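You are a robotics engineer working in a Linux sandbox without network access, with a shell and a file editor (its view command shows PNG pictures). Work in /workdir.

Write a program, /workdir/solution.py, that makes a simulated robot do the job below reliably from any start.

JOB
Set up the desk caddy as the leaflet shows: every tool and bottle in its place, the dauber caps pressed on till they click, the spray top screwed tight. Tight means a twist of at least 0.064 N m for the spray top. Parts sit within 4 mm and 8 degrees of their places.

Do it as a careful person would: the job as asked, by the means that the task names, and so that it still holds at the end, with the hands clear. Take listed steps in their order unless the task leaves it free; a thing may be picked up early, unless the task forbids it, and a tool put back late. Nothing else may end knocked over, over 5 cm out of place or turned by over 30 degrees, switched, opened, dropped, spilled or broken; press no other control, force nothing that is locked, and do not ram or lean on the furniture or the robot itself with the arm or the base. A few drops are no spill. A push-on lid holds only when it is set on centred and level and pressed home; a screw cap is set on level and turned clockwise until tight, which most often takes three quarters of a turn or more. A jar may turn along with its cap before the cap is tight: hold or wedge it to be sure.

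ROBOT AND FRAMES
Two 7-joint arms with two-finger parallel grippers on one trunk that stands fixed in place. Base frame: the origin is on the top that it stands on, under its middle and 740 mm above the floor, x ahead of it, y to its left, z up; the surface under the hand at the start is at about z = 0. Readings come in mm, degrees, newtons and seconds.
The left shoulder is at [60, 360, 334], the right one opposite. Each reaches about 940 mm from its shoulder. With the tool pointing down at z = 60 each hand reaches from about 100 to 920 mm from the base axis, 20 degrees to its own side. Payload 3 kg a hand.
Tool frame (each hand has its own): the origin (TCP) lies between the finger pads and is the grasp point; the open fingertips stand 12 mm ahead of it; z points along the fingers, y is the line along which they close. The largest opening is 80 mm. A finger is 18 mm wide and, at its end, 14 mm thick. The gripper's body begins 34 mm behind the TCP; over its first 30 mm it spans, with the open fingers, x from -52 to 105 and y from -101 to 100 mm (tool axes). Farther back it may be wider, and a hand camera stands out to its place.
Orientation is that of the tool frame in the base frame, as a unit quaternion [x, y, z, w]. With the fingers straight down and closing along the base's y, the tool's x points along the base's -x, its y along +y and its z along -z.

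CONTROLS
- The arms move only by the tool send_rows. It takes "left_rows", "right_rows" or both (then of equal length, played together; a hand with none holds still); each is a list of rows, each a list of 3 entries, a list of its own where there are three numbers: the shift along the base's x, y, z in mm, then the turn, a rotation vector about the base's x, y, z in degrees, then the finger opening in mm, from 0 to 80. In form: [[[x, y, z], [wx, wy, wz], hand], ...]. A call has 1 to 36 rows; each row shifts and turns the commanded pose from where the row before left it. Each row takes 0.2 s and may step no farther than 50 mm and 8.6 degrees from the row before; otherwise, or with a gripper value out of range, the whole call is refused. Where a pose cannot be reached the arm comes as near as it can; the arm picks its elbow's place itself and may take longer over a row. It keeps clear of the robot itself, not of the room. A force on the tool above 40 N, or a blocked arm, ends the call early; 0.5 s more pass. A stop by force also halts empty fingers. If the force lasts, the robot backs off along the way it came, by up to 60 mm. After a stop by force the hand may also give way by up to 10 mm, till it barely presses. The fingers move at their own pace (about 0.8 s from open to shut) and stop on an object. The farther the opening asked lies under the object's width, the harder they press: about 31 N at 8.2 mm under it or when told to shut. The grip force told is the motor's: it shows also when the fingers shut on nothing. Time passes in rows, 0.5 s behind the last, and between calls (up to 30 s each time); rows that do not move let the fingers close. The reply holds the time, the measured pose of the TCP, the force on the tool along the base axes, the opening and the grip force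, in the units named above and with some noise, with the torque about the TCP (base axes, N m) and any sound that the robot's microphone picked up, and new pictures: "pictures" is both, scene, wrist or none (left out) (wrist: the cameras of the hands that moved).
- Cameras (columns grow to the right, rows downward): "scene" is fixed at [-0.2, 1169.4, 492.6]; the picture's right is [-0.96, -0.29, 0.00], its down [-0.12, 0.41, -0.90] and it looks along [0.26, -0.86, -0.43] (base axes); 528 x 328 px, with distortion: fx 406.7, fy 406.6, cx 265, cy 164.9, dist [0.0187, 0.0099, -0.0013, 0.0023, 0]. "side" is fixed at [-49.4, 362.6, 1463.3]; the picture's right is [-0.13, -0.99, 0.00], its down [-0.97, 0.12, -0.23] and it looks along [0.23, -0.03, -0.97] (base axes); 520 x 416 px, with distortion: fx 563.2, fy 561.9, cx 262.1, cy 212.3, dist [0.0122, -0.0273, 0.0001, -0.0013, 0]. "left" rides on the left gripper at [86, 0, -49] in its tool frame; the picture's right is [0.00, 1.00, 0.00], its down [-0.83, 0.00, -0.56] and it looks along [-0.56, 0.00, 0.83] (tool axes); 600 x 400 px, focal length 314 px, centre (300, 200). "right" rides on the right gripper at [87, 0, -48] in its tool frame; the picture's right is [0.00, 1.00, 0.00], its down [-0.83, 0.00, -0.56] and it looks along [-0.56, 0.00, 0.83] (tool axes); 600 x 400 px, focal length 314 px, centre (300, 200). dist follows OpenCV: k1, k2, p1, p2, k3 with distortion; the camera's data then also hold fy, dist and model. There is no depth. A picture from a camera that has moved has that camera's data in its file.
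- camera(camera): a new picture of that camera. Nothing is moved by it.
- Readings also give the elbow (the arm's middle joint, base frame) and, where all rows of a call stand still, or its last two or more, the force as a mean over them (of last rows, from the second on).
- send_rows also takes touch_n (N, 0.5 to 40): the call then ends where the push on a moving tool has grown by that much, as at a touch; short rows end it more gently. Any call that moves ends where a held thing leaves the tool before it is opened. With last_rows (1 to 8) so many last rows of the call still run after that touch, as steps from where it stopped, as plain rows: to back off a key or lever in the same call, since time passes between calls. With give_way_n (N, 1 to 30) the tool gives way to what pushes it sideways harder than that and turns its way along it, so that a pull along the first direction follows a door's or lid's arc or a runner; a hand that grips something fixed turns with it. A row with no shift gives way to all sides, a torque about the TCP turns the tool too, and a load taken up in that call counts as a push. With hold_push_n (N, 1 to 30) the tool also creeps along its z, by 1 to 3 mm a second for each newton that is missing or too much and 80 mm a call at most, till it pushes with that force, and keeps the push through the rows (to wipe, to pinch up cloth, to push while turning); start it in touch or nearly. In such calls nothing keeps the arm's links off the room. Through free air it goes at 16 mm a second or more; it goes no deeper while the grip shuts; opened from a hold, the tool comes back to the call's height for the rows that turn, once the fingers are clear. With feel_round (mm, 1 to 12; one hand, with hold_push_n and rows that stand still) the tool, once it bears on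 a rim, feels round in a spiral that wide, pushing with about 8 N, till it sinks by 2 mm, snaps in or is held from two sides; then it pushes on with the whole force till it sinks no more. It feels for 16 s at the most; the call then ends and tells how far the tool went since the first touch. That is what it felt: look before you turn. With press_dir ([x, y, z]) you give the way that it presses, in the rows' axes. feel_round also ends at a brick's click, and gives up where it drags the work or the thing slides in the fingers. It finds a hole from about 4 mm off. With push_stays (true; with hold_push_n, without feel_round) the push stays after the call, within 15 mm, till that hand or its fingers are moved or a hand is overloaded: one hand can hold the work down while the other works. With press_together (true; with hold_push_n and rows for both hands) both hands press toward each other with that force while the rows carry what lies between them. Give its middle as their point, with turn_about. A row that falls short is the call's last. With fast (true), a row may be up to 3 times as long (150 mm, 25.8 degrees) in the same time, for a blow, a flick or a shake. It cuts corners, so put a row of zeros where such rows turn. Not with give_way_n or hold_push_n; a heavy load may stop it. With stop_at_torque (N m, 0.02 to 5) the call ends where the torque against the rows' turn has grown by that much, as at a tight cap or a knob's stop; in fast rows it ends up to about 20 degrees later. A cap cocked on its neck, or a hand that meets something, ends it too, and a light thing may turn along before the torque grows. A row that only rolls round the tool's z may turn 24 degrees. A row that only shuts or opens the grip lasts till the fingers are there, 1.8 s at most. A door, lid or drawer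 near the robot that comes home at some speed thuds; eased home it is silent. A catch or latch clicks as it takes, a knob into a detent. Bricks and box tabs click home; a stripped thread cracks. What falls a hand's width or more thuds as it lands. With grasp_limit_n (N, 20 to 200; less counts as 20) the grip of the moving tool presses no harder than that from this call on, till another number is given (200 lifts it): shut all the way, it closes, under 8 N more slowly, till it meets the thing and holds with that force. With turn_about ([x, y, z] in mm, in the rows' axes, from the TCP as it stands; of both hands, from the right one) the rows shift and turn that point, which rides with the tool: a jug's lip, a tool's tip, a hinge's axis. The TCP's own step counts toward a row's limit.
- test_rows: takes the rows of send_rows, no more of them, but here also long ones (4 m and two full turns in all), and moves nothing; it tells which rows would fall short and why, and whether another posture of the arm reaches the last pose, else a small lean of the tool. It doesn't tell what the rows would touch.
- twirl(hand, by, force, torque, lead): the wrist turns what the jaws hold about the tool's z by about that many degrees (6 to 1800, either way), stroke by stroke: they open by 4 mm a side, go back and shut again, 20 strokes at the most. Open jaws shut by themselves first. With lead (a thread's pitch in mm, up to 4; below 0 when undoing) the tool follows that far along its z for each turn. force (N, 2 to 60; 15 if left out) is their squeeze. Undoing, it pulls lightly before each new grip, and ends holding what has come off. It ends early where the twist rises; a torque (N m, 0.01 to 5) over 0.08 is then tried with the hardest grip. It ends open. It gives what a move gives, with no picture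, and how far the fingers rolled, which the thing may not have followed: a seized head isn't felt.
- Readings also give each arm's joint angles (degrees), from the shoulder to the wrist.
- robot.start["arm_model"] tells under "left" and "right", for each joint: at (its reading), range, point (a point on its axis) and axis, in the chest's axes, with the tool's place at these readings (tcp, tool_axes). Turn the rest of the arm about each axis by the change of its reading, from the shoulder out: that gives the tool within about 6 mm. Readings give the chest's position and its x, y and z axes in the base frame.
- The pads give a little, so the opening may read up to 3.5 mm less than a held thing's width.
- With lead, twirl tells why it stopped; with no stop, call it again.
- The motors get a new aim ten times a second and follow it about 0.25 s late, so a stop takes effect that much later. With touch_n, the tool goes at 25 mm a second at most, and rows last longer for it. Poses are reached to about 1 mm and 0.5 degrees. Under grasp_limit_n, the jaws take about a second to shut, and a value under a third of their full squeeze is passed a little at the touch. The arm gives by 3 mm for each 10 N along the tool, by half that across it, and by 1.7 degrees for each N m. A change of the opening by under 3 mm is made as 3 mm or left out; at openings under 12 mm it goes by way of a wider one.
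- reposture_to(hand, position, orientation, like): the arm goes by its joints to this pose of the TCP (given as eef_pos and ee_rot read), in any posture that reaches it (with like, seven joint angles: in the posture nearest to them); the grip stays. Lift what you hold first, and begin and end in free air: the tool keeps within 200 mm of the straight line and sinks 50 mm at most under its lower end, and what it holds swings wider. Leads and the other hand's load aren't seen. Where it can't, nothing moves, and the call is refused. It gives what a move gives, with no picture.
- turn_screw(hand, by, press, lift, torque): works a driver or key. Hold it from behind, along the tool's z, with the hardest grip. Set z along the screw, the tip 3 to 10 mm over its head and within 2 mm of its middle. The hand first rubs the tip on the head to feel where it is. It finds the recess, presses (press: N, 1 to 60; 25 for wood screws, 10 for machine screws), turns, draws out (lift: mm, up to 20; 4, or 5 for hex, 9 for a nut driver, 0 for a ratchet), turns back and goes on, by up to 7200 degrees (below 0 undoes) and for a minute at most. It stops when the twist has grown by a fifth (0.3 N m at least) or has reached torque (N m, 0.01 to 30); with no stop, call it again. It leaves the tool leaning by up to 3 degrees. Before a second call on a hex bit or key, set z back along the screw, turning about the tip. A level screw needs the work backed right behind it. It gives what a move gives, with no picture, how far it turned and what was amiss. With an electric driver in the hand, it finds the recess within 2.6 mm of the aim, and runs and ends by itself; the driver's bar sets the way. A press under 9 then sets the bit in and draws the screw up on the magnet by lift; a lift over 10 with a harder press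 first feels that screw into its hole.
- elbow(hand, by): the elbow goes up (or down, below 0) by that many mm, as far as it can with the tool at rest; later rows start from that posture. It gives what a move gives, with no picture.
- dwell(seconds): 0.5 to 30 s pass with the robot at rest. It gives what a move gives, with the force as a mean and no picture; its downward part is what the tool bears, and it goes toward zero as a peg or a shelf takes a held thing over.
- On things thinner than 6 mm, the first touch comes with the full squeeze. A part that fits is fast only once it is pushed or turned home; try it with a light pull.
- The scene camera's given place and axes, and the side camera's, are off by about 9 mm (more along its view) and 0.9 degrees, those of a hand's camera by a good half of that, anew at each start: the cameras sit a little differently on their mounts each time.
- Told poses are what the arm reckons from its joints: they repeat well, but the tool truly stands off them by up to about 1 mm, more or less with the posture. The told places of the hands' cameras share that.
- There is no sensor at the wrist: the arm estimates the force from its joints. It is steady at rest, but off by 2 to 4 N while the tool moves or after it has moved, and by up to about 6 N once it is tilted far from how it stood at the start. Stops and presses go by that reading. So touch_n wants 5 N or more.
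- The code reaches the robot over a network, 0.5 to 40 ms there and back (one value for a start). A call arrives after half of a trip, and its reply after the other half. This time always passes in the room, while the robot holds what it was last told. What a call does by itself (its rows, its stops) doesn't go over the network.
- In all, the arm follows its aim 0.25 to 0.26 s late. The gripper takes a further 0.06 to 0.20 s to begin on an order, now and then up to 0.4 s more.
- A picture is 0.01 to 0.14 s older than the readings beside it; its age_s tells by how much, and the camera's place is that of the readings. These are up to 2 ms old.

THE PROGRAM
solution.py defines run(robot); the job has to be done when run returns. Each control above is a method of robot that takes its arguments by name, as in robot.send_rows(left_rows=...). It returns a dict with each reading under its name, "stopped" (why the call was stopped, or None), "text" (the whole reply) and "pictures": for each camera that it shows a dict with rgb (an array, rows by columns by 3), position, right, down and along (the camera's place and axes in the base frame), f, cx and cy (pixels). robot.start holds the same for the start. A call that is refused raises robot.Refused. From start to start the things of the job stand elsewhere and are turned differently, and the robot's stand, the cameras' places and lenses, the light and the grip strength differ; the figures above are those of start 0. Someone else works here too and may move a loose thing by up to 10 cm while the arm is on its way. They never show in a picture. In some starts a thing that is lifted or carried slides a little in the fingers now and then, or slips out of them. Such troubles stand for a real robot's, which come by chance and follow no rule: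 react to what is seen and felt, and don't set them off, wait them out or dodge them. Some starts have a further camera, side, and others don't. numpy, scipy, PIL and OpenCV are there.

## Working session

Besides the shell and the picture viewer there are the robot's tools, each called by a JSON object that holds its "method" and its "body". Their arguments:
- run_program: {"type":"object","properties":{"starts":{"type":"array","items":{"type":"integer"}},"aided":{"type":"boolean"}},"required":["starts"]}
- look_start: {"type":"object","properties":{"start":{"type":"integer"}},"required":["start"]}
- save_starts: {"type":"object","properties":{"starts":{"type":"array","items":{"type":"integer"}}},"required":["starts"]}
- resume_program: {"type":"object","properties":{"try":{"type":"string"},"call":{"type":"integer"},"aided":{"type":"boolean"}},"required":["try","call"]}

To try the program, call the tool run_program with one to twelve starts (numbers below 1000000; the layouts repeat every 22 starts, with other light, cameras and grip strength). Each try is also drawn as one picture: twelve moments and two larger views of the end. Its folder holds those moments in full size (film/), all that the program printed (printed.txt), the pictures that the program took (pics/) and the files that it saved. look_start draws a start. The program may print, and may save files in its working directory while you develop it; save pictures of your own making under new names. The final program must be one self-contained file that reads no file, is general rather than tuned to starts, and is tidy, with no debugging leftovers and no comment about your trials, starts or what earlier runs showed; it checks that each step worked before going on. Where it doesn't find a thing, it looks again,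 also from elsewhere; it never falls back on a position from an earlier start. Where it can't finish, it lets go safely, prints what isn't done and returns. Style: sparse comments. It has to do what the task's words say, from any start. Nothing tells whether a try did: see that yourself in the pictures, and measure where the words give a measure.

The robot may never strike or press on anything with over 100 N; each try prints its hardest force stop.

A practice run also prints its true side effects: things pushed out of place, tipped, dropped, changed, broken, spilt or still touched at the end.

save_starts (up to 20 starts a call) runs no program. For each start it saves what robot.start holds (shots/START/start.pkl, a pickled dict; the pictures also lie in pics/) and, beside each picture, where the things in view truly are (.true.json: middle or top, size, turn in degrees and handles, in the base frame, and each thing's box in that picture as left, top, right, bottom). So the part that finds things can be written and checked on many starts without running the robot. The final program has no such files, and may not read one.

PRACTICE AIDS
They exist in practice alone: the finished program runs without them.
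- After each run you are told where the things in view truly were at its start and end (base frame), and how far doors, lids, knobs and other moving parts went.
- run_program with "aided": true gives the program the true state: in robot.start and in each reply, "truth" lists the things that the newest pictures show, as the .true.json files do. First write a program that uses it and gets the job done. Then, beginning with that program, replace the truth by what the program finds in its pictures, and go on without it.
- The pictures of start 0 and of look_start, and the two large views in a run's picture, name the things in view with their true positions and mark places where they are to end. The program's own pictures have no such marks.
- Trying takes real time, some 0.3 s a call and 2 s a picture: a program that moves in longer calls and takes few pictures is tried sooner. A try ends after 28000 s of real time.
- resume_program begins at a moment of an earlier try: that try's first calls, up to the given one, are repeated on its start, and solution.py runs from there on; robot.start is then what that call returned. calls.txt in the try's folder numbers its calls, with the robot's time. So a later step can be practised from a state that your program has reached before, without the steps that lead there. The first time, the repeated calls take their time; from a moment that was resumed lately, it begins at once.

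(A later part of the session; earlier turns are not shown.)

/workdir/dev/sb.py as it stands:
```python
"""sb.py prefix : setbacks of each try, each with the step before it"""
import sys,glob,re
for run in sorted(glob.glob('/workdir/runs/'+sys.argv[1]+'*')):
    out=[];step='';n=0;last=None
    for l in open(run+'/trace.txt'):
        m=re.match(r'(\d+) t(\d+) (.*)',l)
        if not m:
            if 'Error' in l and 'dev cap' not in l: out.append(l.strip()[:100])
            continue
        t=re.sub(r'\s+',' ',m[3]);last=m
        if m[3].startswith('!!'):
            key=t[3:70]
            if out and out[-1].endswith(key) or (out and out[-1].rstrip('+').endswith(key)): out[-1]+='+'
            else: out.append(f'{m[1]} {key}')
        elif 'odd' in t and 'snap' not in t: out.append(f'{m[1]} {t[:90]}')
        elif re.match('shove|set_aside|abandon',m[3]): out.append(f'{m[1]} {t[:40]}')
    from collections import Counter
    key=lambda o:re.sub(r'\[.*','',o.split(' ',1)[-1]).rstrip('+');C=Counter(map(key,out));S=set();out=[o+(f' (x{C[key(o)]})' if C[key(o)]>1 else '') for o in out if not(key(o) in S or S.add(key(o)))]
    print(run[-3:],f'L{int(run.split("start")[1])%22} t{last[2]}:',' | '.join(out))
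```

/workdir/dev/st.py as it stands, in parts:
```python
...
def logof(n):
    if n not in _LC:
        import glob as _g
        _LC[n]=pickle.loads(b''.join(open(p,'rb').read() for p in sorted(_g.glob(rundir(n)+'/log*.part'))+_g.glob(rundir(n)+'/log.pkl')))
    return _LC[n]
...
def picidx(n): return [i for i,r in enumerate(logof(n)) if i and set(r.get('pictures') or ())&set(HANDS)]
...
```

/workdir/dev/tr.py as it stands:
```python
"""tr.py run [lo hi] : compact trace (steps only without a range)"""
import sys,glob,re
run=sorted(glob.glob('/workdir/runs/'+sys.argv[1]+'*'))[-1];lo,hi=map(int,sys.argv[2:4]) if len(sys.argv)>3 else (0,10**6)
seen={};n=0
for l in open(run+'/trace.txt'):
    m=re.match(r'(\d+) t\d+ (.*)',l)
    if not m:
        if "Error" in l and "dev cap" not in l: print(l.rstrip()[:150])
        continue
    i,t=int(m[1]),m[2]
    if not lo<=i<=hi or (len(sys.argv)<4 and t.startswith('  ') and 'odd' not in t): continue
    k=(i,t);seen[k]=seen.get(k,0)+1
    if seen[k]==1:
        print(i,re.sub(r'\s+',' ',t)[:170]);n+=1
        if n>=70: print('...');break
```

View /workdir/view/a.png

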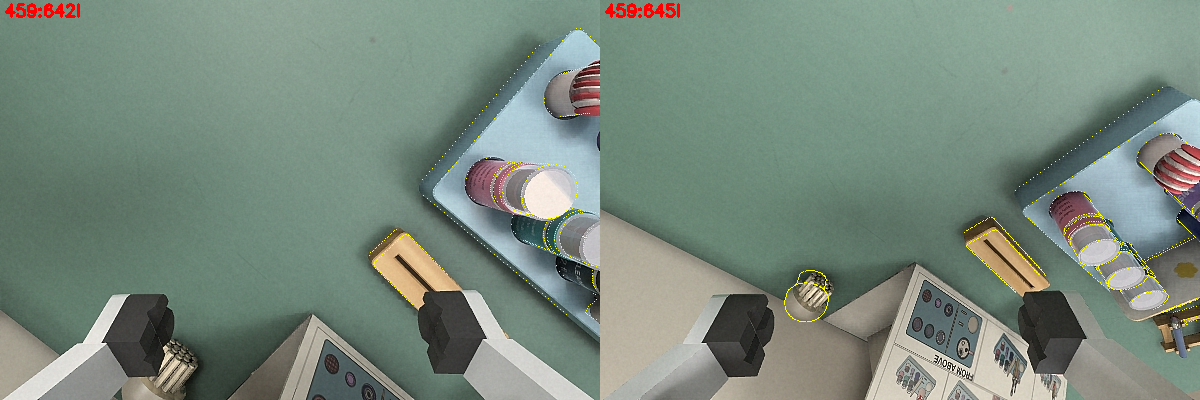

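{"method": "run_program", "body": {"starts": [460,461,462,463,464,465,466,467,468,469,470,471]}}

```text
start 460: the program ran to its end; ended at 1581 s after 979 calls; force stops 0; side effects: none; picture: runs/049_start460/film.png
truly, at the start (base frame, mm): desk caddy middle [333.0, 130.0, 15.0], turned -90.0 degrees; spotted cup middle [558.0, 447.0, 39.0], turned -126.0 degrees; dome brush middle [90.0, -57.0, 28.0], turned 116.0 degrees; caddy divider middle [471.0, 131.0, 44.0], turned -72.0 degrees; pocket ruler middle [314.0, 453.0, 16.0], turned 164.0 degrees; paper creaser middle [402.0, 439.0, 17.0], turned 164.0 degrees; black dauber middle [125.0, -169.0, 39.0], turned 176.0 degrees; teal dauber middle [285.0, -60.0, 39.0], turned 106.0 degrees; pink dauber middle [464.0, -54.0, 39.0], turned 89.0 degrees; spritz bottle middle [399.0, -94.0, 40.0], turned -94.0 degrees; mini mister middle [374.0, -180.0, 41.0], turned 27.0 degrees; stamp scrubber middle [277.0, -229.0, 31.0], turned -88.0 degrees; mop brush middle [269.0, 458.0, 20.0], turned 164.0 degrees; glue pen middle [362.0, 454.0, 20.0], turned 164.0 degrees; detail brush middle [443.0, 419.0, 19.0], turned 164.0 degrees; dauber cap middle [181.0, 50.0, 10.0], turned -161.0 degrees
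truly, at the end (base frame, mm): desk caddy middle [335.0, 130.0, 15.0], turned -90.0 degrees; spotted cup middle [372.0, 234.0, 45.0], turned -90.0 degrees; dome brush middle [292.0, 239.0, 34.0], turned -139.0 degrees; caddy divider middle [336.0, 151.0, 46.0], turned 0.0 degrees; pocket ruler middle [276.0, 183.0, 81.0], turned -90.0 degrees; paper creaser middle [311.0, 183.0, 71.0], turned -91.0 degrees; black dauber middle [377.0, 114.0, 45.0], turned 26.0 degrees; teal dauber middle [377.0, 64.0, 45.0], turned 133.0 degrees; pink dauber middle [376.0, 14.0, 45.0], turned 123.0 degrees; spritz bottle middle [295.0, 115.0, 46.0], turned 71.0 degrees; mini mister middle [294.0, 64.0, 47.0], turned 42.0 degrees; stamp scrubber middle [294.0, 14.0, 37.0], turned 32.0 degrees; mop brush middle [385.0, 214.0, 94.0], turned -56.0 degrees; glue pen middle [360.0, 214.0, 73.0], turned 62.0 degrees; detail brush middle [373.0, 237.0, 85.0], turned 131.0 degrees; dauber cap middle [377.0, 64.0, 80.0], turned -148.0 degrees
979 The caddy is set up.

start 461: the program ran to its end; ended at 1567 s after 905 calls; force stops 0; side effects: none; picture: runs/049_start461/film.png
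truly, at the start (base frame, mm): desk caddy middle [301.0, -159.0, 15.0], turned -93.0 degrees; spotted cup middle [454.0, -59.0, 39.0], turned 143.0 degrees; dome brush middle [481.0, -479.0, 28.0], turned 3.0 degrees; caddy divider middle [467.0, -242.0, 44.0], turned -62.0 degrees; pocket ruler middle [194.0, 114.0, 16.0], turned 164.0 degrees; paper creaser middle [281.0, 98.0, 17.0], turned 164.0 degrees; black dauber middle [615.0, -433.0, 39.0], turned 141.0 degrees; teal dauber middle [503.0, -378.0, 39.0], turned -120.0 degrees; pink dauber middle [334.0, -379.0, 39.0], turned -7.0 degrees; spritz bottle middle [398.0, -354.0, 40.0], turned 29.0 degrees; mini mister middle [263.0, -347.0, 41.0], turned 148.0 degrees; stamp scrubber middle [101.0, -490.0, 31.0], turned 75.0 degrees; mop brush middle [149.0, 120.0, 20.0], turned 163.0 degrees; glue pen middle [241.0, 114.0, 20.0], turned 164.0 degrees; detail brush middle [323.0, 78.0, 19.0], turned 164.0 degrees; dauber cap middle [85.0, -223.0, 10.0], turned -76.0 degrees
truly, at the end (base frame, mm): desk caddy middle [301.0, -160.0, 15.0], turned -93.0 degrees; spotted cup middle [343.0, -59.0, 45.0], turned -93.0 degrees; dome brush middle [265.0, -51.0, 34.0], turned -15.0 degrees; caddy divider middle [303.0, -140.0, 46.0], turned -3.0 degrees; pocket ruler middle [244.0, -105.0, 81.0], turned -93.0 degrees; paper creaser middle [280.0, -107.0, 71.0], turned -93.0 degrees; black dauber middle [343.0, -179.0, 45.0], turned -177.0 degrees; teal dauber middle [341.0, -229.0, 45.0], turned 26.0 degrees; pink dauber middle [337.0, -278.0, 45.0], turned -6.0 degrees; spritz bottle middle [260.0, -174.0, 46.0], turned 127.0 degrees; mini mister middle [258.0, -224.0, 47.0], turned 84.0 degrees; stamp scrubber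 middle [256.0, -275.0, 37.0], turned -152.0 degrees; mop brush middle [355.0, -80.0, 94.0], turned 48.0 degrees; glue pen middle [329.0, -78.0, 73.0], turned 134.0 degrees; detail brush middle [343.0, -56.0, 85.0], turned 124.0 degrees; dauber cap middle [343.0, -179.0, 80.0], turned -65.0 degrees
905 The caddy is set up.

start 462: the program ran to its end; ended at 1770 s after 993 calls; force stops 0; side effects: none; picture: runs/049_start462/film.png
truly, at the start (base frame, mm): desk caddy middle [320.0, 344.0, 15.0], turned -91.0 degrees; spotted cup middle [456.0, 462.0, 39.0], turned -85.0 degrees; dome brush middle [184.0, 210.0, 28.0], turned -18.0 degrees; caddy divider middle [445.0, 296.0, 44.0], turned -86.0 degrees; pocket ruler middle [257.0, 636.0, 16.0], turned 176.0 degrees; paper creaser middle [345.0, 639.0, 17.0], turned 176.0 degrees; black dauber middle [443.0, -27.0, 39.0], turned 28.0 degrees; teal dauber middle [500.0, 125.0, 39.0], turned -143.0 degrees; pink dauber middle [519.0, 32.0, 39.0], turned -134.0 degrees; spritz bottle middle [530.0, -115.0, 40.0], turned -2.0 degrees; mini mister middle [437.0, 168.0, 41.0], turned -65.0 degrees; stamp scrubber middle [340.0, 137.0, 31.0], turned 5.0 degrees; mop brush middle [211.0, 632.0, 20.0], turned 176.0 degrees; glue pen middle [303.0, 646.0, 20.0], turned 176.0 degrees; detail brush middle [390.0, 628.0, 19.0], turned 176.0 degrees; dauber cap middle [159.0, 444.0, 10.0], turned 11.0 degrees
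truly, at the end (base frame, mm): desk caddy middle [321.0, 345.0, 15.0], turned -91.0 degrees; spotted cup middle [360.0, 449.0, 45.0], turned -92.0 degrees; dome brush middle [281.0, 454.0, 34.0], turned 146.0 degrees; caddy divider middle [322.0, 365.0, 46.0], turned 179.0 degrees; pocket ruler middle [263.0, 399.0, 81.0], turned -91.0 degrees; paper creaser middle [299.0, 398.0, 71.0], turned -91.0 degrees; black dauber middle [363.0, 329.0, 45.0], turned 102.0 degrees; teal dauber middle [363.0, 279.0, 45.0], turned -54.0 degrees; pink dauber middle [361.0, 228.0, 45.0], turned -128.0 degrees; spritz bottle middle [281.0, 330.0, 46.0], turned -101.0 degrees; mini mister middle [279.0, 281.0, 47.0], turned -67.0 degrees; stamp scrubber middle [280.0, 230.0, 37.0], turned 18.0 degrees; mop brush middle [373.0, 429.0, 94.0], turned 75.0 degrees; glue pen middle [347.0, 429.0, 73.0], turned 104.0 degrees; detail brush middle [360.0, 452.0, 85.0], turned 130.0 degrees; dauber cap middle [361.0, 228.0, 80.0], turned 87.0 degrees
993 The caddy is set up.

start 463: the program ran to its end; ended at 1746 s after 1075 calls; force stops 0; side effects: none; picture: runs/049_start463/film.png
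truly, at the start (base frame, mm): desk caddy middle [305.0, 309.0, 15.0], turned -91.0 degrees; spotted cup middle [456.0, 420.0, 39.0], turned -149.0 degrees; dome brush middle [135.0, 230.0, 28.0], turned 2.0 degrees; caddy divider middle [489.0, 257.0, 44.0], turned -82.0 degrees; pocket ruler middle [227.0, 643.0, 16.0], turned 176.0 degrees; paper creaser middle [315.0, 647.0, 17.0], turned 176.0 degrees; black dauber middle [384.0, -54.0, 39.0], turned 49.0 degrees; teal dauber middle [491.0, 104.0, 39.0], turned 56.0 degrees; pink dauber middle [494.0, 45.0, 39.0], turned 171.0 degrees; spritz bottle middle [138.0, 70.0, 40.0], turned 7.0 degrees; mini mister middle [126.0, 131.0, 41.0], turned 119.0 degrees; stamp scrubber middle [530.0, -35.0, 31.0], turned -82.0 degrees; mop brush middle [182.0, 638.0, 20.0], turned 176.0 degrees; glue pen middle [273.0, 654.0, 20.0], turned 176.0 degrees; detail brush middle [360.0, 637.0, 19.0], turned 176.0 degrees; dauber cap middle [182.0, 311.0, 10.0], turned 16.0 degrees
truly, at the end (base frame, mm): desk caddy middle [307.0, 316.0, 15.0], turned -92.0 degrees; spotted cup middle [346.0, 418.0, 45.0], turned -92.0 degrees; dome brush middle [267.0, 425.0, 34.0], turned 169.0 degrees; caddy divider middle [308.0, 335.0, 46.0], turned 178.0 degrees; pocket ruler middle [248.0, 370.0, 81.0], turned -92.0 degrees; paper creaser middle [285.0, 369.0, 71.0], turned -92.0 degrees; black dauber middle [349.0, 298.0, 45.0], turned -118.0 degrees; teal dauber middle [347.0, 248.0, 45.0], turned 112.0 degrees; pink dauber middle [345.0, 198.0, 45.0], turned 169.0 degrees; spritz bottle middle [266.0, 301.0, 46.0], turned 178.0 degrees; mini mister middle [265.0, 252.0, 47.0], turned 148.0 degrees; stamp scrubber middle [263.0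, 201.0, 37.0], turned 35.0 degrees; mop brush middle [359.0, 398.0, 94.0], turned 41.0 degrees; glue pen middle [332.0, 399.0, 73.0], turned 89.0 degrees; detail brush middle [346.0, 420.0, 85.0], turned 140.0 degrees; dauber cap middle [345.0, 198.0, 80.0], turned 104.0 degrees
1075 The caddy is set up.

start 464: the program ran to its end; ended at 1454 s after 824 calls; force stops 0; side effects: none; picture: runs/049_start464/film.png
truly, at the start (base frame, mm): desk caddy middle [308.0, 130.0, 15.0], turned -90.0 degrees; spotted cup middle [477.0, 229.0, 39.0], turned -61.0 degrees; dome brush middle [98.0, -18.0, 28.0], turned -123.0 degrees; caddy divider middle [458.0, 20.0, 44.0], turned -82.0 degrees; pocket ruler middle [293.0, 466.0, 16.0], turned 155.0 degrees; paper creaser middle [377.0, 438.0, 17.0], turned 155.0 degrees; black dauber middle [217.0, -104.0, 39.0], turned -46.0 degrees; teal dauber middle [452.0, -178.0, 39.0], turned -15.0 degrees; pink dauber middle [158.0, -239.0, 39.0], turned 130.0 degrees; spritz bottle middle [52.0, -155.0, 40.0], turned 114.0 degrees; mini mister middle [449.0, -84.0, 41.0], turned 50.0 degrees; stamp scrubber middle [595.0, -186.0, 31.0], turned 40.0 degrees; mop brush middle [249.0, 479.0, 20.0], turned 155.0 degrees; glue pen middle [340.0, 460.0, 20.0], turned 155.0 degrees; detail brush middle [414.0, 411.0, 19.0], turned 155.0 degrees; dauber cap middle [393.0, -126.0, 10.0], turned -35.0 degrees
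truly, at the end (base frame, mm): desk caddy middle [309.0, 130.0, 15.0], turned -90.0 degrees; spotted cup middle [346.0, 235.0, 45.0], turned -89.0 degrees; dome brush middle [267.0, 238.0, 34.0], turned -78.0 degrees; caddy divider middle [309.0, 150.0, 46.0], turned 0.0 degrees; pocket ruler middle [250.0, 183.0, 81.0], turned -90.0 degrees; paper creaser middle [285.0, 182.0, 71.0], turned -90.0 degrees; black dauber middle [351.0, 114.0, 45.0], turned -48.0 degrees; teal dauber middle [352.0, 64.0, 45.0], turned -16.0 degrees; pink dauber middle [352.0, 14.0, 45.0], turned -14.0 degrees; spritz bottle middle [269.0, 114.0, 46.0], turned -128.0 degrees; mini mister middle [270.0, 65.0, 47.0], turned 140.0 degrees; stamp scrubber middle [268.0, 15.0, 37.0], turned 40.0 degrees; mop brush middle [360.0, 214.0, 94.0], turned 79.0 degrees; glue pen middle [332.0, 215.0, 73.0], turned 92.0 degrees; detail brush middle [345.0, 236.0, 85.0], turned 133.0 degrees; dauber cap middle [351.0, 114.0, 80.0], turned -97.0 degrees
824 The caddy is set up.

start 465: the program ran to its end; ended at 1521 s after 879 calls; force stops 0; side effects: none; picture: runs/049_start465/film.png
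truly, at the start (base frame, mm): desk caddy middle [323.0, 143.0, 15.0], turned -95.0 degrees; spotted cup middle [598.0, 391.0, 39.0], turned 138.0 degrees; dome brush middle [304.0, -95.0, 28.0], turned 55.0 degrees; caddy divider middle [470.0, 21.0, 44.0], turned -97.0 degrees; pocket ruler middle [366.0, 443.0, 16.0], turned 165.0 degrees; paper creaser middle [454.0, 430.0, 17.0], turned 165.0 degrees; black dauber middle [487.0, -235.0, 39.0], turned 23.0 degrees; teal dauber middle [184.0, -18.0, 39.0], turned 93.0 degrees; pink dauber middle [448.0, -144.0, 39.0], turned 163.0 degrees; spritz bottle middle [68.0, -160.0, 40.0], turned 94.0 degrees; mini mister middle [215.0, -125.0, 41.0], turned 42.0 degrees; stamp scrubber middle [253.0, -212.0, 31.0], turned 161.0 degrees; mop brush middle [321.0, 447.0, 20.0], turned 165.0 degrees; glue pen middle [413.0, 445.0, 20.0], turned 165.0 degrees; detail brush middle [495.0, 412.0, 19.0], turned 165.0 degrees; dauber cap middle [157.0, 168.0, 10.0], turned 170.0 degrees
truly, at the end (base frame, mm): desk caddy middle [324.0, 144.0, 15.0], turned -95.0 degrees; spotted cup middle [370.0, 244.0, 45.0], turned -95.0 degrees; dome brush middle [291.0, 256.0, 34.0], turned -85.0 degrees; caddy divider middle [325.0, 164.0, 46.0], turned 175.0 degrees; pocket ruler middle [272.0, 202.0, 81.0], turned -95.0 degrees; paper creaser middle [305.0, 198.0, 71.0], turned -95.0 degrees; black dauber middle [365.0, 125.0, 45.0], turned 111.0 degrees; teal dauber middle [360.0, 75.0, 45.0], turned 36.0 degrees; pink dauber middle [356.0, 25.0, 45.0], turned 169.0 degrees; spritz bottle middle [283.0, 132.0, 46.0], turned 92.0 degrees; mini mister middle [279.0, 82.0, 47.0], turned 37.0 degrees; stamp scrubber middle [273.0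, 33.0, 37.0], turned -84.0 degrees; mop brush middle [381.0, 222.0, 94.0], turned 34.0 degrees; glue pen middle [355.0, 225.0, 73.0], turned 86.0 degrees; detail brush middle [371.0, 247.0, 85.0], turned 122.0 degrees; dauber cap middle [365.0, 125.0, 80.0], turned 153.0 degrees
879 The caddy is set up.

start 466: the program ran to its end; ended at 1621 s after 969 calls; force stops 0; side effects: none; picture: runs/049_start466/film.png
truly, at the start (base frame, mm): desk caddy middle [316.0, 223.0, 15.0], turned -90.0 degrees; spotted cup middle [463.0, 13.0, 39.0], turned -94.0 degrees; dome brush middle [189.0, 138.0, 28.0], turned 103.0 degrees; caddy divider middle [479.0, 223.0, 44.0], turned -87.0 degrees; pocket ruler middle [222.0, 528.0, 16.0], turned 147.0 degrees; paper creaser middle [301.0, 489.0, 17.0], turned 147.0 degrees; black dauber middle [100.0, -56.0, 39.0], turned 172.0 degrees; teal dauber middle [182.0, 291.0, 39.0], turned -96.0 degrees; pink dauber middle [473.0, -98.0, 39.0], turned -145.0 degrees; spritz bottle middle [312.0, -48.0, 40.0], turned -140.0 degrees; mini mister middle [371.0, -79.0, 41.0], turned -130.0 degrees; stamp scrubber middle [228.0, -126.0, 31.0], turned 159.0 degrees; mop brush middle [180.0, 546.0, 20.0], turned 147.0 degrees; glue pen middle [267.0, 516.0, 20.0], turned 147.0 degrees; detail brush middle [335.0, 458.0, 19.0], turned 147.0 degrees; dauber cap middle [354.0, 22.0, 10.0], turned 134.0 degrees
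truly, at the end (base frame, mm): desk caddy middle [316.0, 224.0, 15.0], turned -90.0 degrees; spotted cup middle [352.0, 327.0, 45.0], turned -91.0 degrees; dome brush middle [272.0, 333.0, 34.0], turned -166.0 degrees; caddy divider middle [316.0, 244.0, 46.0], turned 0.0 degrees; pocket ruler middle [257.0, 276.0, 81.0], turned -90.0 degrees; paper creaser middle [292.0, 276.0, 71.0], turned -90.0 degrees; black dauber middle [359.0, 208.0, 45.0], turned 143.0 degrees; teal dauber middle [358.0, 159.0, 45.0], turned -110.0 degrees; pink dauber middle [359.0, 108.0, 45.0], turned -143.0 degrees; spritz bottle middle [276.0, 207.0, 46.0], turned -146.0 degrees; mini mister middle [276.0, 158.0, 47.0], turned 109.0 degrees; stamp scrubber middle [276.0, 107.0, 37.0], turned -5.0 degrees; mop brush middle [365.0, 306.0, 94.0], turned -41.0 degrees; glue pen middle [339.0, 307.0, 73.0], turned 141.0 degrees; detail brush middle [352.0, 330.0, 85.0], turned 112.0 degrees; dauber cap middle [358.0, 159.0, 80.0], turned 149.0 degrees
969 The caddy is set up.

start 467: the program ran to its end; ended at 1437 s after 894 calls; force stops 0; side effects: none; picture: runs/049_start467/film.png
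truly, at the start (base frame, mm): desk caddy middle [318.0, 140.0, 15.0], turned -92.0 degrees; spotted cup middle [116.0, 183.0, 39.0], turned -43.0 degrees; dome brush middle [330.0, -67.0, 28.0], turned -20.0 degrees; caddy divider middle [443.0, 90.0, 44.0], turned -92.0 degrees; pocket ruler middle [304.0, 433.0, 16.0], turned 177.0 degrees; paper creaser middle [392.0, 439.0, 17.0], turned 177.0 degrees; black dauber middle [328.0, -181.0, 39.0], turned 2.0 degrees; teal dauber middle [424.0, -80.0, 39.0], turned -75.0 degrees; pink dauber middle [614.0, -106.0, 39.0], turned 57.0 degrees; spritz bottle middle [195.0, 30.0, 40.0], turned 127.0 degrees; mini mister middle [497.0, -153.0, 41.0], turned -14.0 degrees; stamp scrubber middle [164.0, -221.0, 31.0], turned -81.0 degrees; mop brush middle [259.0, 428.0, 20.0], turned 177.0 degrees; glue pen middle [350.0, 445.0, 20.0], turned 177.0 degrees; detail brush middle [437.0, 429.0, 19.0], turned 177.0 degrees; dauber cap middle [363.0, -238.0, 10.0], turned -39.0 degrees
truly, at the end (base frame, mm): desk caddy middle [319.0, 141.0, 15.0], turned -92.0 degrees; spotted cup middle [359.0, 244.0, 45.0], turned -90.0 degrees; dome brush middle [280.0, 252.0, 34.0], turned 173.0 degrees; caddy divider middle [319.0, 161.0, 46.0], turned 178.0 degrees; pocket ruler middle [260.0, 196.0, 81.0], turned -92.0 degrees; paper creaser middle [297.0, 194.0, 71.0], turned -93.0 degrees; black dauber middle [361.0, 123.0, 45.0], turned -92.0 degrees; teal dauber middle [359.0, 74.0, 45.0], turned -93.0 degrees; pink dauber middle [356.0, 23.0, 45.0], turned 129.0 degrees; spritz bottle middle [278.0, 126.0, 46.0], turned 37.0 degrees; mini mister middle [276.0, 78.0, 47.0], turned -16.0 degrees; stamp scrubber middle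 [275.0, 26.0, 37.0], turned 81.0 degrees; mop brush middle [373.0, 225.0, 94.0], turned 96.0 degrees; glue pen middle [346.0, 224.0, 73.0], turned 78.0 degrees; detail brush middle [359.0, 247.0, 85.0], turned 132.0 degrees; dauber cap middle [359.0, 74.0, 80.0], turned -42.0 degrees
894 The caddy is set up.

start 468: the program ran to its end; ended at 1516 s after 890 calls; force stops 0; side effects: none; picture: runs/049_start468/film.png
truly, at the start (base frame, mm): desk caddy middle [308.0, 228.0, 15.0], turned -105.0 degrees; spotted cup middle [483.0, 303.0, 39.0], turned -110.0 degrees; dome brush middle [237.0, -10.0, 28.0], turned -140.0 degrees; caddy divider middle [458.0, 160.0, 44.0], turned -90.0 degrees; pocket ruler middle [379.0, 537.0, 16.0], turned 172.0 degrees; paper creaser middle [467.0, 534.0, 17.0], turned 172.0 degrees; black dauber middle [510.0, 170.0, 39.0], turned 178.0 degrees; teal dauber middle [250.0, -108.0, 39.0], turned 5.0 degrees; pink dauber middle [397.0, -87.0, 39.0], turned 16.0 degrees; spritz bottle middle [554.0, -21.0, 40.0], turned -118.0 degrees; mini mister middle [331.0, -22.0, 41.0], turned -166.0 degrees; stamp scrubber middle [633.0, -76.0, 31.0], turned -97.0 degrees; mop brush middle [333.0, 536.0, 20.0], turned 172.0 degrees; glue pen middle [425.0, 544.0, 20.0], turned 172.0 degrees; detail brush middle [511.0, 520.0, 19.0], turned 172.0 degrees; dauber cap middle [31.0, 133.0, 10.0], turned -87.0 degrees
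truly, at the end (base frame, mm): desk caddy middle [308.0, 230.0, 15.0], turned -105.0 degrees; spotted cup middle [370.0, 321.0, 45.0], turned -105.0 degrees; dome brush middle [293.0, 347.0, 34.0], turned 70.0 degrees; caddy divider middle [313.0, 249.0, 46.0], turned -15.0 degrees; pocket ruler middle [263.0, 296.0, 81.0], turned -105.0 degrees; paper creaser middle [298.0, 287.0, 71.0], turned -105.0 degrees; black dauber middle [346.0, 204.0, 45.0], turned -120.0 degrees; teal dauber middle [332.0, 156.0, 45.0], turned 155.0 degrees; pink dauber middle [321.0, 108.0, 45.0], turned 63.0 degrees; spritz bottle middle [265.0, 225.0, 46.0], turned 88.0 degrees; mini mister middle [252.0, 177.0, 47.0], turned -165.0 degrees; stamp scrubber middle [240.0, 128.0, 37.0], turned -82.0 degrees; mop brush middle [379.0, 298.0, 94.0], turned 62.0 degrees; glue pen middle [352.0, 304.0, 73.0], turned 136.0 degrees; detail brush middle [371.0, 323.0, 85.0], turned 109.0 degrees; dauber cap middle [346.0, 204.0, 80.0], turned -101.0 degrees
890 The caddy is set up.

start 469: the program ran to its end; ended at 1362 s after 776 calls; force stops 0; side effects: none; picture: runs/049_start469/film.png
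truly, at the start (base frame, mm): desk caddy middle [329.0, 39.0, 15.0], turned -95.0 degrees; spotted cup middle [485.0, 165.0, 39.0], turned -105.0 degrees; dome brush middle [146.0, -172.0, 28.0], turned 178.0 degrees; caddy divider middle [467.0, 22.0, 44.0], turned -87.0 degrees; pocket ruler middle [305.0, 352.0, 16.0], turned 169.0 degrees; paper creaser middle [393.0, 345.0, 17.0], turned 169.0 degrees; black dauber middle [478.0, -377.0, 39.0], turned -170.0 degrees; teal dauber middle [377.0, -177.0, 39.0], turned 176.0 degrees; pink dauber middle [422.0, -333.0, 39.0], turned -7.0 degrees; spritz bottle middle [149.0, -1.0, 40.0], turned 169.0 degrees; mini mister middle [393.0, -267.0, 41.0], turned 113.0 degrees; stamp scrubber middle [439.0, -211.0, 31.0], turned -48.0 degrees; mop brush middle [259.0, 353.0, 20.0], turned 169.0 degrees; glue pen middle [352.0, 357.0, 20.0], turned 169.0 degrees; detail brush middle [436.0, 329.0, 19.0], turned 169.0 degrees; dauber cap middle [153.0, 90.0, 10.0], turned 124.0 degrees
truly, at the end (base frame, mm): desk caddy middle [330.0, 38.0, 15.0], turned -95.0 degrees; spotted cup middle [376.0, 139.0, 45.0], turned -95.0 degrees; dome brush middle [297.0, 148.0, 34.0], turned -156.0 degrees; caddy divider middle [332.0, 59.0, 46.0], turned 175.0 degrees; pocket ruler middle [274.0, 96.0, 81.0], turned -94.0 degrees; paper creaser middle [310.0, 92.0, 71.0], turned -95.0 degrees; black dauber middle [371.0, 19.0, 45.0], turned 93.0 degrees; teal dauber middle [365.0, -30.0, 45.0], turned -174.0 degrees; pink dauber middle [362.0, -81.0, 45.0], turned -11.0 degrees; spritz bottle middle [288.0, 26.0, 46.0], turned 32.0 degrees; mini mister middle [285.0, -25.0, 47.0], turned 107.0 degrees; stamp scrubber middle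 [280.0, -74.0, 37.0], turned -69.0 degrees; mop brush middle [388.0, 118.0, 94.0], turned -18.0 degrees; glue pen middle [362.0, 120.0, 73.0], turned 116.0 degrees; detail brush middle [376.0, 142.0, 85.0], turned 124.0 degrees; dauber cap middle [365.0, -30.0, 80.0], turned 116.0 degrees
776 The caddy is set up.

start 470: the program ran to its end; ended at 1597 s after 955 calls; force stops 0; side effects: none; picture: runs/049_start470/film.png
truly, at the start (base frame, mm): desk caddy middle [308.0, -70.0, 15.0], turned -90.0 degrees; spotted cup middle [468.0, 65.0, 39.0], turned -137.0 degrees; dome brush middle [272.0, -314.0, 28.0], turned 155.0 degrees; caddy divider middle [478.0, -177.0, 44.0], turned -81.0 degrees; pocket ruler middle [189.0, 203.0, 16.0], turned 176.0 degrees; paper creaser middle [278.0, 207.0, 17.0], turned 176.0 degrees; black dauber middle [594.0, -400.0, 39.0], turned 40.0 degrees; teal dauber middle [502.0, -312.0, 39.0], turned -61.0 degrees; pink dauber middle [295.0, -438.0, 39.0], turned 33.0 degrees; spritz bottle middle [402.0, -256.0, 40.0], turned 66.0 degrees; mini mister middle [300.0, -248.0, 41.0], turned 122.0 degrees; stamp scrubber middle [229.0, -406.0, 31.0], turned -123.0 degrees; mop brush middle [144.0, 198.0, 20.0], turned 176.0 degrees; glue pen middle [235.0, 214.0, 20.0], turned 176.0 degrees; detail brush middle [322.0, 196.0, 19.0], turned 176.0 degrees; dauber cap middle [162.0, -115.0, 10.0], turned 85.0 degrees
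truly, at the end (base frame, mm): desk caddy middle [308.0, -70.0, 15.0], turned -90.0 degrees; spotted cup middle [345.0, 33.0, 45.0], turned -91.0 degrees; dome brush middle [264.0, 38.0, 34.0], turned -100.0 degrees; caddy divider middle [308.0, -50.0, 46.0], turned 0.0 degrees; pocket ruler middle [251.0, -18.0, 81.0], turned -90.0 degrees; paper creaser middle [284.0, -18.0, 71.0], turned -90.0 degrees; black dauber middle [351.0, -86.0, 45.0], turned 125.0 degrees; teal dauber middle [351.0, -137.0, 45.0], turned -57.0 degrees; pink dauber middle [350.0, -187.0, 45.0], turned -145.0 degrees; spritz bottle middle [268.0, -85.0, 46.0], turned 89.0 degrees; mini mister middle [268.0, -137.0, 47.0], turned 123.0 degrees; stamp scrubber middle [268.0, -186.0, 37.0], turned 87.0 degrees; mop brush middle [357.0, 12.0, 94.0], turned 75.0 degrees; glue pen middle [331.0, 14.0, 73.0], turned 91.0 degrees; detail brush middle [346.0, 35.0, 85.0], turned 131.0 degrees; dauber cap middle [351.0, -86.0, 80.0], turned 64.0 degrees
955 The caddy is set up.

start 471: the program ran to its end; ended at 1661 s after 1005 calls; force stops 0; side effects: none; picture: runs/049_start471/film.png
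truly, at the start (base frame, mm): desk caddy middle [308.0, 230.0, 15.0], turned -90.0 degrees; spotted cup middle [603.0, 489.0, 39.0], turned -107.0 degrees; dome brush middle [450.0, 229.0, 28.0], turned 142.0 degrees; caddy divider middle [442.0, 61.0, 44.0], turned -106.0 degrees; pocket ruler middle [346.0, 522.0, 16.0], turned 163.0 degrees; paper creaser middle [433.0, 506.0, 17.0], turned 163.0 degrees; black dauber middle [341.0, 32.0, 39.0], turned -20.0 degrees; teal dauber middle [453.0, -82.0, 39.0], turned 22.0 degrees; pink dauber middle [151.0, -168.0, 39.0], turned 25.0 degrees; spritz bottle middle [155.0, 119.0, 40.0], turned -62.0 degrees; mini mister middle [254.0, 21.0, 41.0], turned -61.0 degrees; stamp scrubber middle [297.0, -70.0, 31.0], turned -82.0 degrees; mop brush middle [301.0, 528.0, 20.0], turned 163.0 degrees; glue pen middle [393.0, 522.0, 20.0], turned 163.0 degrees; detail brush middle [474.0, 485.0, 19.0], turned 163.0 degrees; dauber cap middle [169.0, -97.0, 10.0], turned -63.0 degrees
truly, at the end (base frame, mm): desk caddy middle [309.0, 231.0, 15.0], turned -90.0 degrees; spotted cup middle [344.0, 335.0, 45.0], turned -89.0 degrees; dome brush middle [266.0, 338.0, 34.0], turned -112.0 degrees; caddy divider middle [309.0, 251.0, 46.0], turned -180.0 degrees; pocket ruler middle [249.0, 283.0, 81.0], turned -90.0 degrees; paper creaser middle [284.0, 283.0, 71.0], turned -89.0 degrees; black dauber middle [350.0, 215.0, 45.0], turned -108.0 degrees; teal dauber middle [351.0, 166.0, 45.0], turned 59.0 degrees; pink dauber middle [351.0, 116.0, 45.0], turned -125.0 degrees; spritz bottle middle [269.0, 214.0, 46.0], turned 108.0 degrees; mini mister middle [268.0, 165.0, 47.0], turned -61.0 degrees; stamp scrubber middle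 [270.0, 115.0, 37.0], turned 99.0 degrees; mop brush middle [358.0, 314.0, 94.0], turned 58.0 degrees; glue pen middle [332.0, 313.0, 73.0], turned 85.0 degrees; detail brush middle [345.0, 337.0, 85.0], turned 128.0 degrees; dauber cap middle [351.0, 166.0, 80.0], turned -79.0 degrees
1005 The caddy is set up.
```

```bash
cd /workdir && rm -rf dev/good049 && cp -r src dev/good049; python dev/sb.py 049 2>&1 | cut -c1-330; ls runs/049_start471
```

```text
460 L20 t1581: 166 first cap: it isn't where it was | 173 set_aside scrubber | 979 The caddy is set up.
461 L21 t1567: 905 The caddy is set up.
462 L0 t1770: 60 set_aside third cap | 573 dome brush: it isn't where it was | 822 ruler: the right hand finds no way there+ | 993 The caddy is set up.
463 L1 t1746: 62 set_aside third cap | 390 spritz bottle: it slipped out of the right hand | 1075 The caddy is set up.
464 L2 t1454: 188 first cap: it won't go in | 824 The caddy is set up.
465 L3 t1521: 879 The caddy is set up.
466 L4 t1621: 65 set_aside third cap | 65 set_aside mister | 91 set_aside spray top | 91 set_aside dome brush | 736 mop brush: the hands can't meet | 969 The caddy is set up.
467 L5 t1437: 66 set_aside spray top | 75  odd {'heard': 'thud, thud'} | 894 The caddy is set up.
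468 L6 t1516: 248 spritz bottle: it slipped out of the right hand | 330 spray top: it slipped out of the left hand | 890 The caddy is set up.
469 L7 t1362: 776 The caddy is set up.
470 L8 t1597: 64 set_aside spray top | 819 ruler: it slipped out of the left hand | 846 ruler: it isn't where it was | 955 The caddy is set up.
471 L9 t1661: 329 spray top: it isn't where it was | 719 glue pen: it won't go in | 1005 The caddy is set up.
calls.txt
film
film.png
log0.part
log1.part
pics
printed.txt
solution.py
trace.txt
```

```bash
cd /workdir && python dev/tr.py 049_start467 66 84 | grep -v " find " | cut -c1-170; python dev/tr.py 049_start470 815 955 | grep -v " find \|travel" | cut -c1-150; cd dev; python - <<'EOF'
from st import *
ims=[]
for n in ('049_start470','049_start471'):
    L=logof(n);idx=picidx(n)[-3:]
    row=[]
    for i in idx:
        p=list(L[i]['pictures'].values())[0];row.append(cv2.imdecode(p['rgb'],1))
    ims.append(np.hstack(row))
cv2.imwrite('../view/a.png',np.vstack(ims)[...,::-1])
EOF
```

```text
66  calibrate [[-1.8, 3.2, 4.5, -0.9, 0.3, -0.3], [4.3, 2.1, -9.9, -0.1, 0.4, 0.5]][318.1 139.6 -0. ] y-92.2 t0
66 set_aside spray top
66 take spray top left s14 b110 y86 c50.2 at [442.8 -30.9 15. ] y-176.4 t105
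68  travel left [440. -16. 46.] c50.2 q[66, 31, -20, 124, 18, 34, -32]
69  sight spray top [0.2 0.3 0. ] 0.7 0.61
71  feel False left [-0.6 -0.1 -0.7] F[-1. -0. 1.]
73  hold [ 0.1 -0. 0.4] [ 0. -0. 0.] like 0.60 own w 22.8 
73 put_down spray top left [ 528.4 -268.4 15. ] y45.0 t105
75  odd {'heard': 'thud, thud'}
77 seek spray top
79  travel left [ 540. -246. 195.] c0.9 q[64, 53, -14, 60, -9, 69, -84]
82  travel left [ 462. -226. 228.] c2.7 q[72, 40, -24, 79, 20, 70, 24]
83  seek [ 486.9 -420.3 15. ] y-141.6 t105
83 take spray top right s15 b-113 y-105 c26.8 at [ 486.9 -420.3 15. ] y-141.6 t105
815  feel False left [0.6 0.2 0.2] F[-1. 2. -0.]
817  hold [0. 0. 0.] [0. 0. 0.] like 0.55 own w 21.2 
817 insert ruler left s136 b60 y-90 c0.6
819 !! ruler: it slipped out of the left hand
821 seek ruler
831  seek [181.3 232.5 15.5] y-166.7 t90
831 take ruler right s25 b75 y-90 c15.6 at [181.3 232.5 15.5] y-166.7 t90
846  sight ruler [-0.2 -0. 0. ] 180.0 0.24
846 !! ruler: it isn't where it was
847 take ruler right s25 b75 y90 c15.0 at [182.4 232.7 15.5] y12.3 t90
850  sight ruler [0. 0.1 0. ] -0.1 0.23
852  feel False left [ 0.3 -0. -0.3] F[-1. -1. 2.]
854  hold [0. 0. 0.] [0. 0. 0.] like 0.45 own w 22.0 
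854 hand_over ruler right s25 b75 y90 -> s120 b-15 y90
865  hold [-0.1 -0. 0.2] [ 0. -0. 0.] like 0.22 wit2 w 22.0 SLID 
869  feel False left [0. 1. 0.2] F[-0. 2. 2.]
873 insert ruler left s121 b-15 y90 c0.1
915  hold [ 1.9 -0.2 0.5] [ 0.4 -0.9 0.3] like 0.30 wit2 w 21.2 SLID 
915  sight caddy [ 0.7 -0.1 0. ] 0.1 0.82
915  aim [ 0.3 -1.2 -47.2] [0.5 1. 0.4] False
916  feel True left [-0.4 0.1 0.5] F[-1. 1. 1.]
918  feel True left [-0.2 0.1 0.5] F[-1. 2. 1.]
920  feel True left [-0.1 -0.3 0.5] F[-0. 3. -0.]
922  feel True left [ 0.7 -0.1 0.3] F[-0. 2. 2.]
924  feel False left [-0.2 0.3 0.3] F[-1. 2. 0.]
925  feel True left [-0.1 0.1 25.3] F[-1. 4. 6.]
927  feel False left [-0.2 -0.2 0.4] F[-1. 2. 1.]
928  feel True left [-0.3 -0.3 25.3] F[0. 2. 1.]
930  feel True left [0. 0. 0.4] F[-0. 1. 1.]
932  feel False left [ 0.9 -0.3 0.1] F[-1. 3. 1.]
933  feel True left [ 0.2 0.4 14.4] F[ 0. 2. -2.]
935 inspect 
955 !! The caddy is set up.
```

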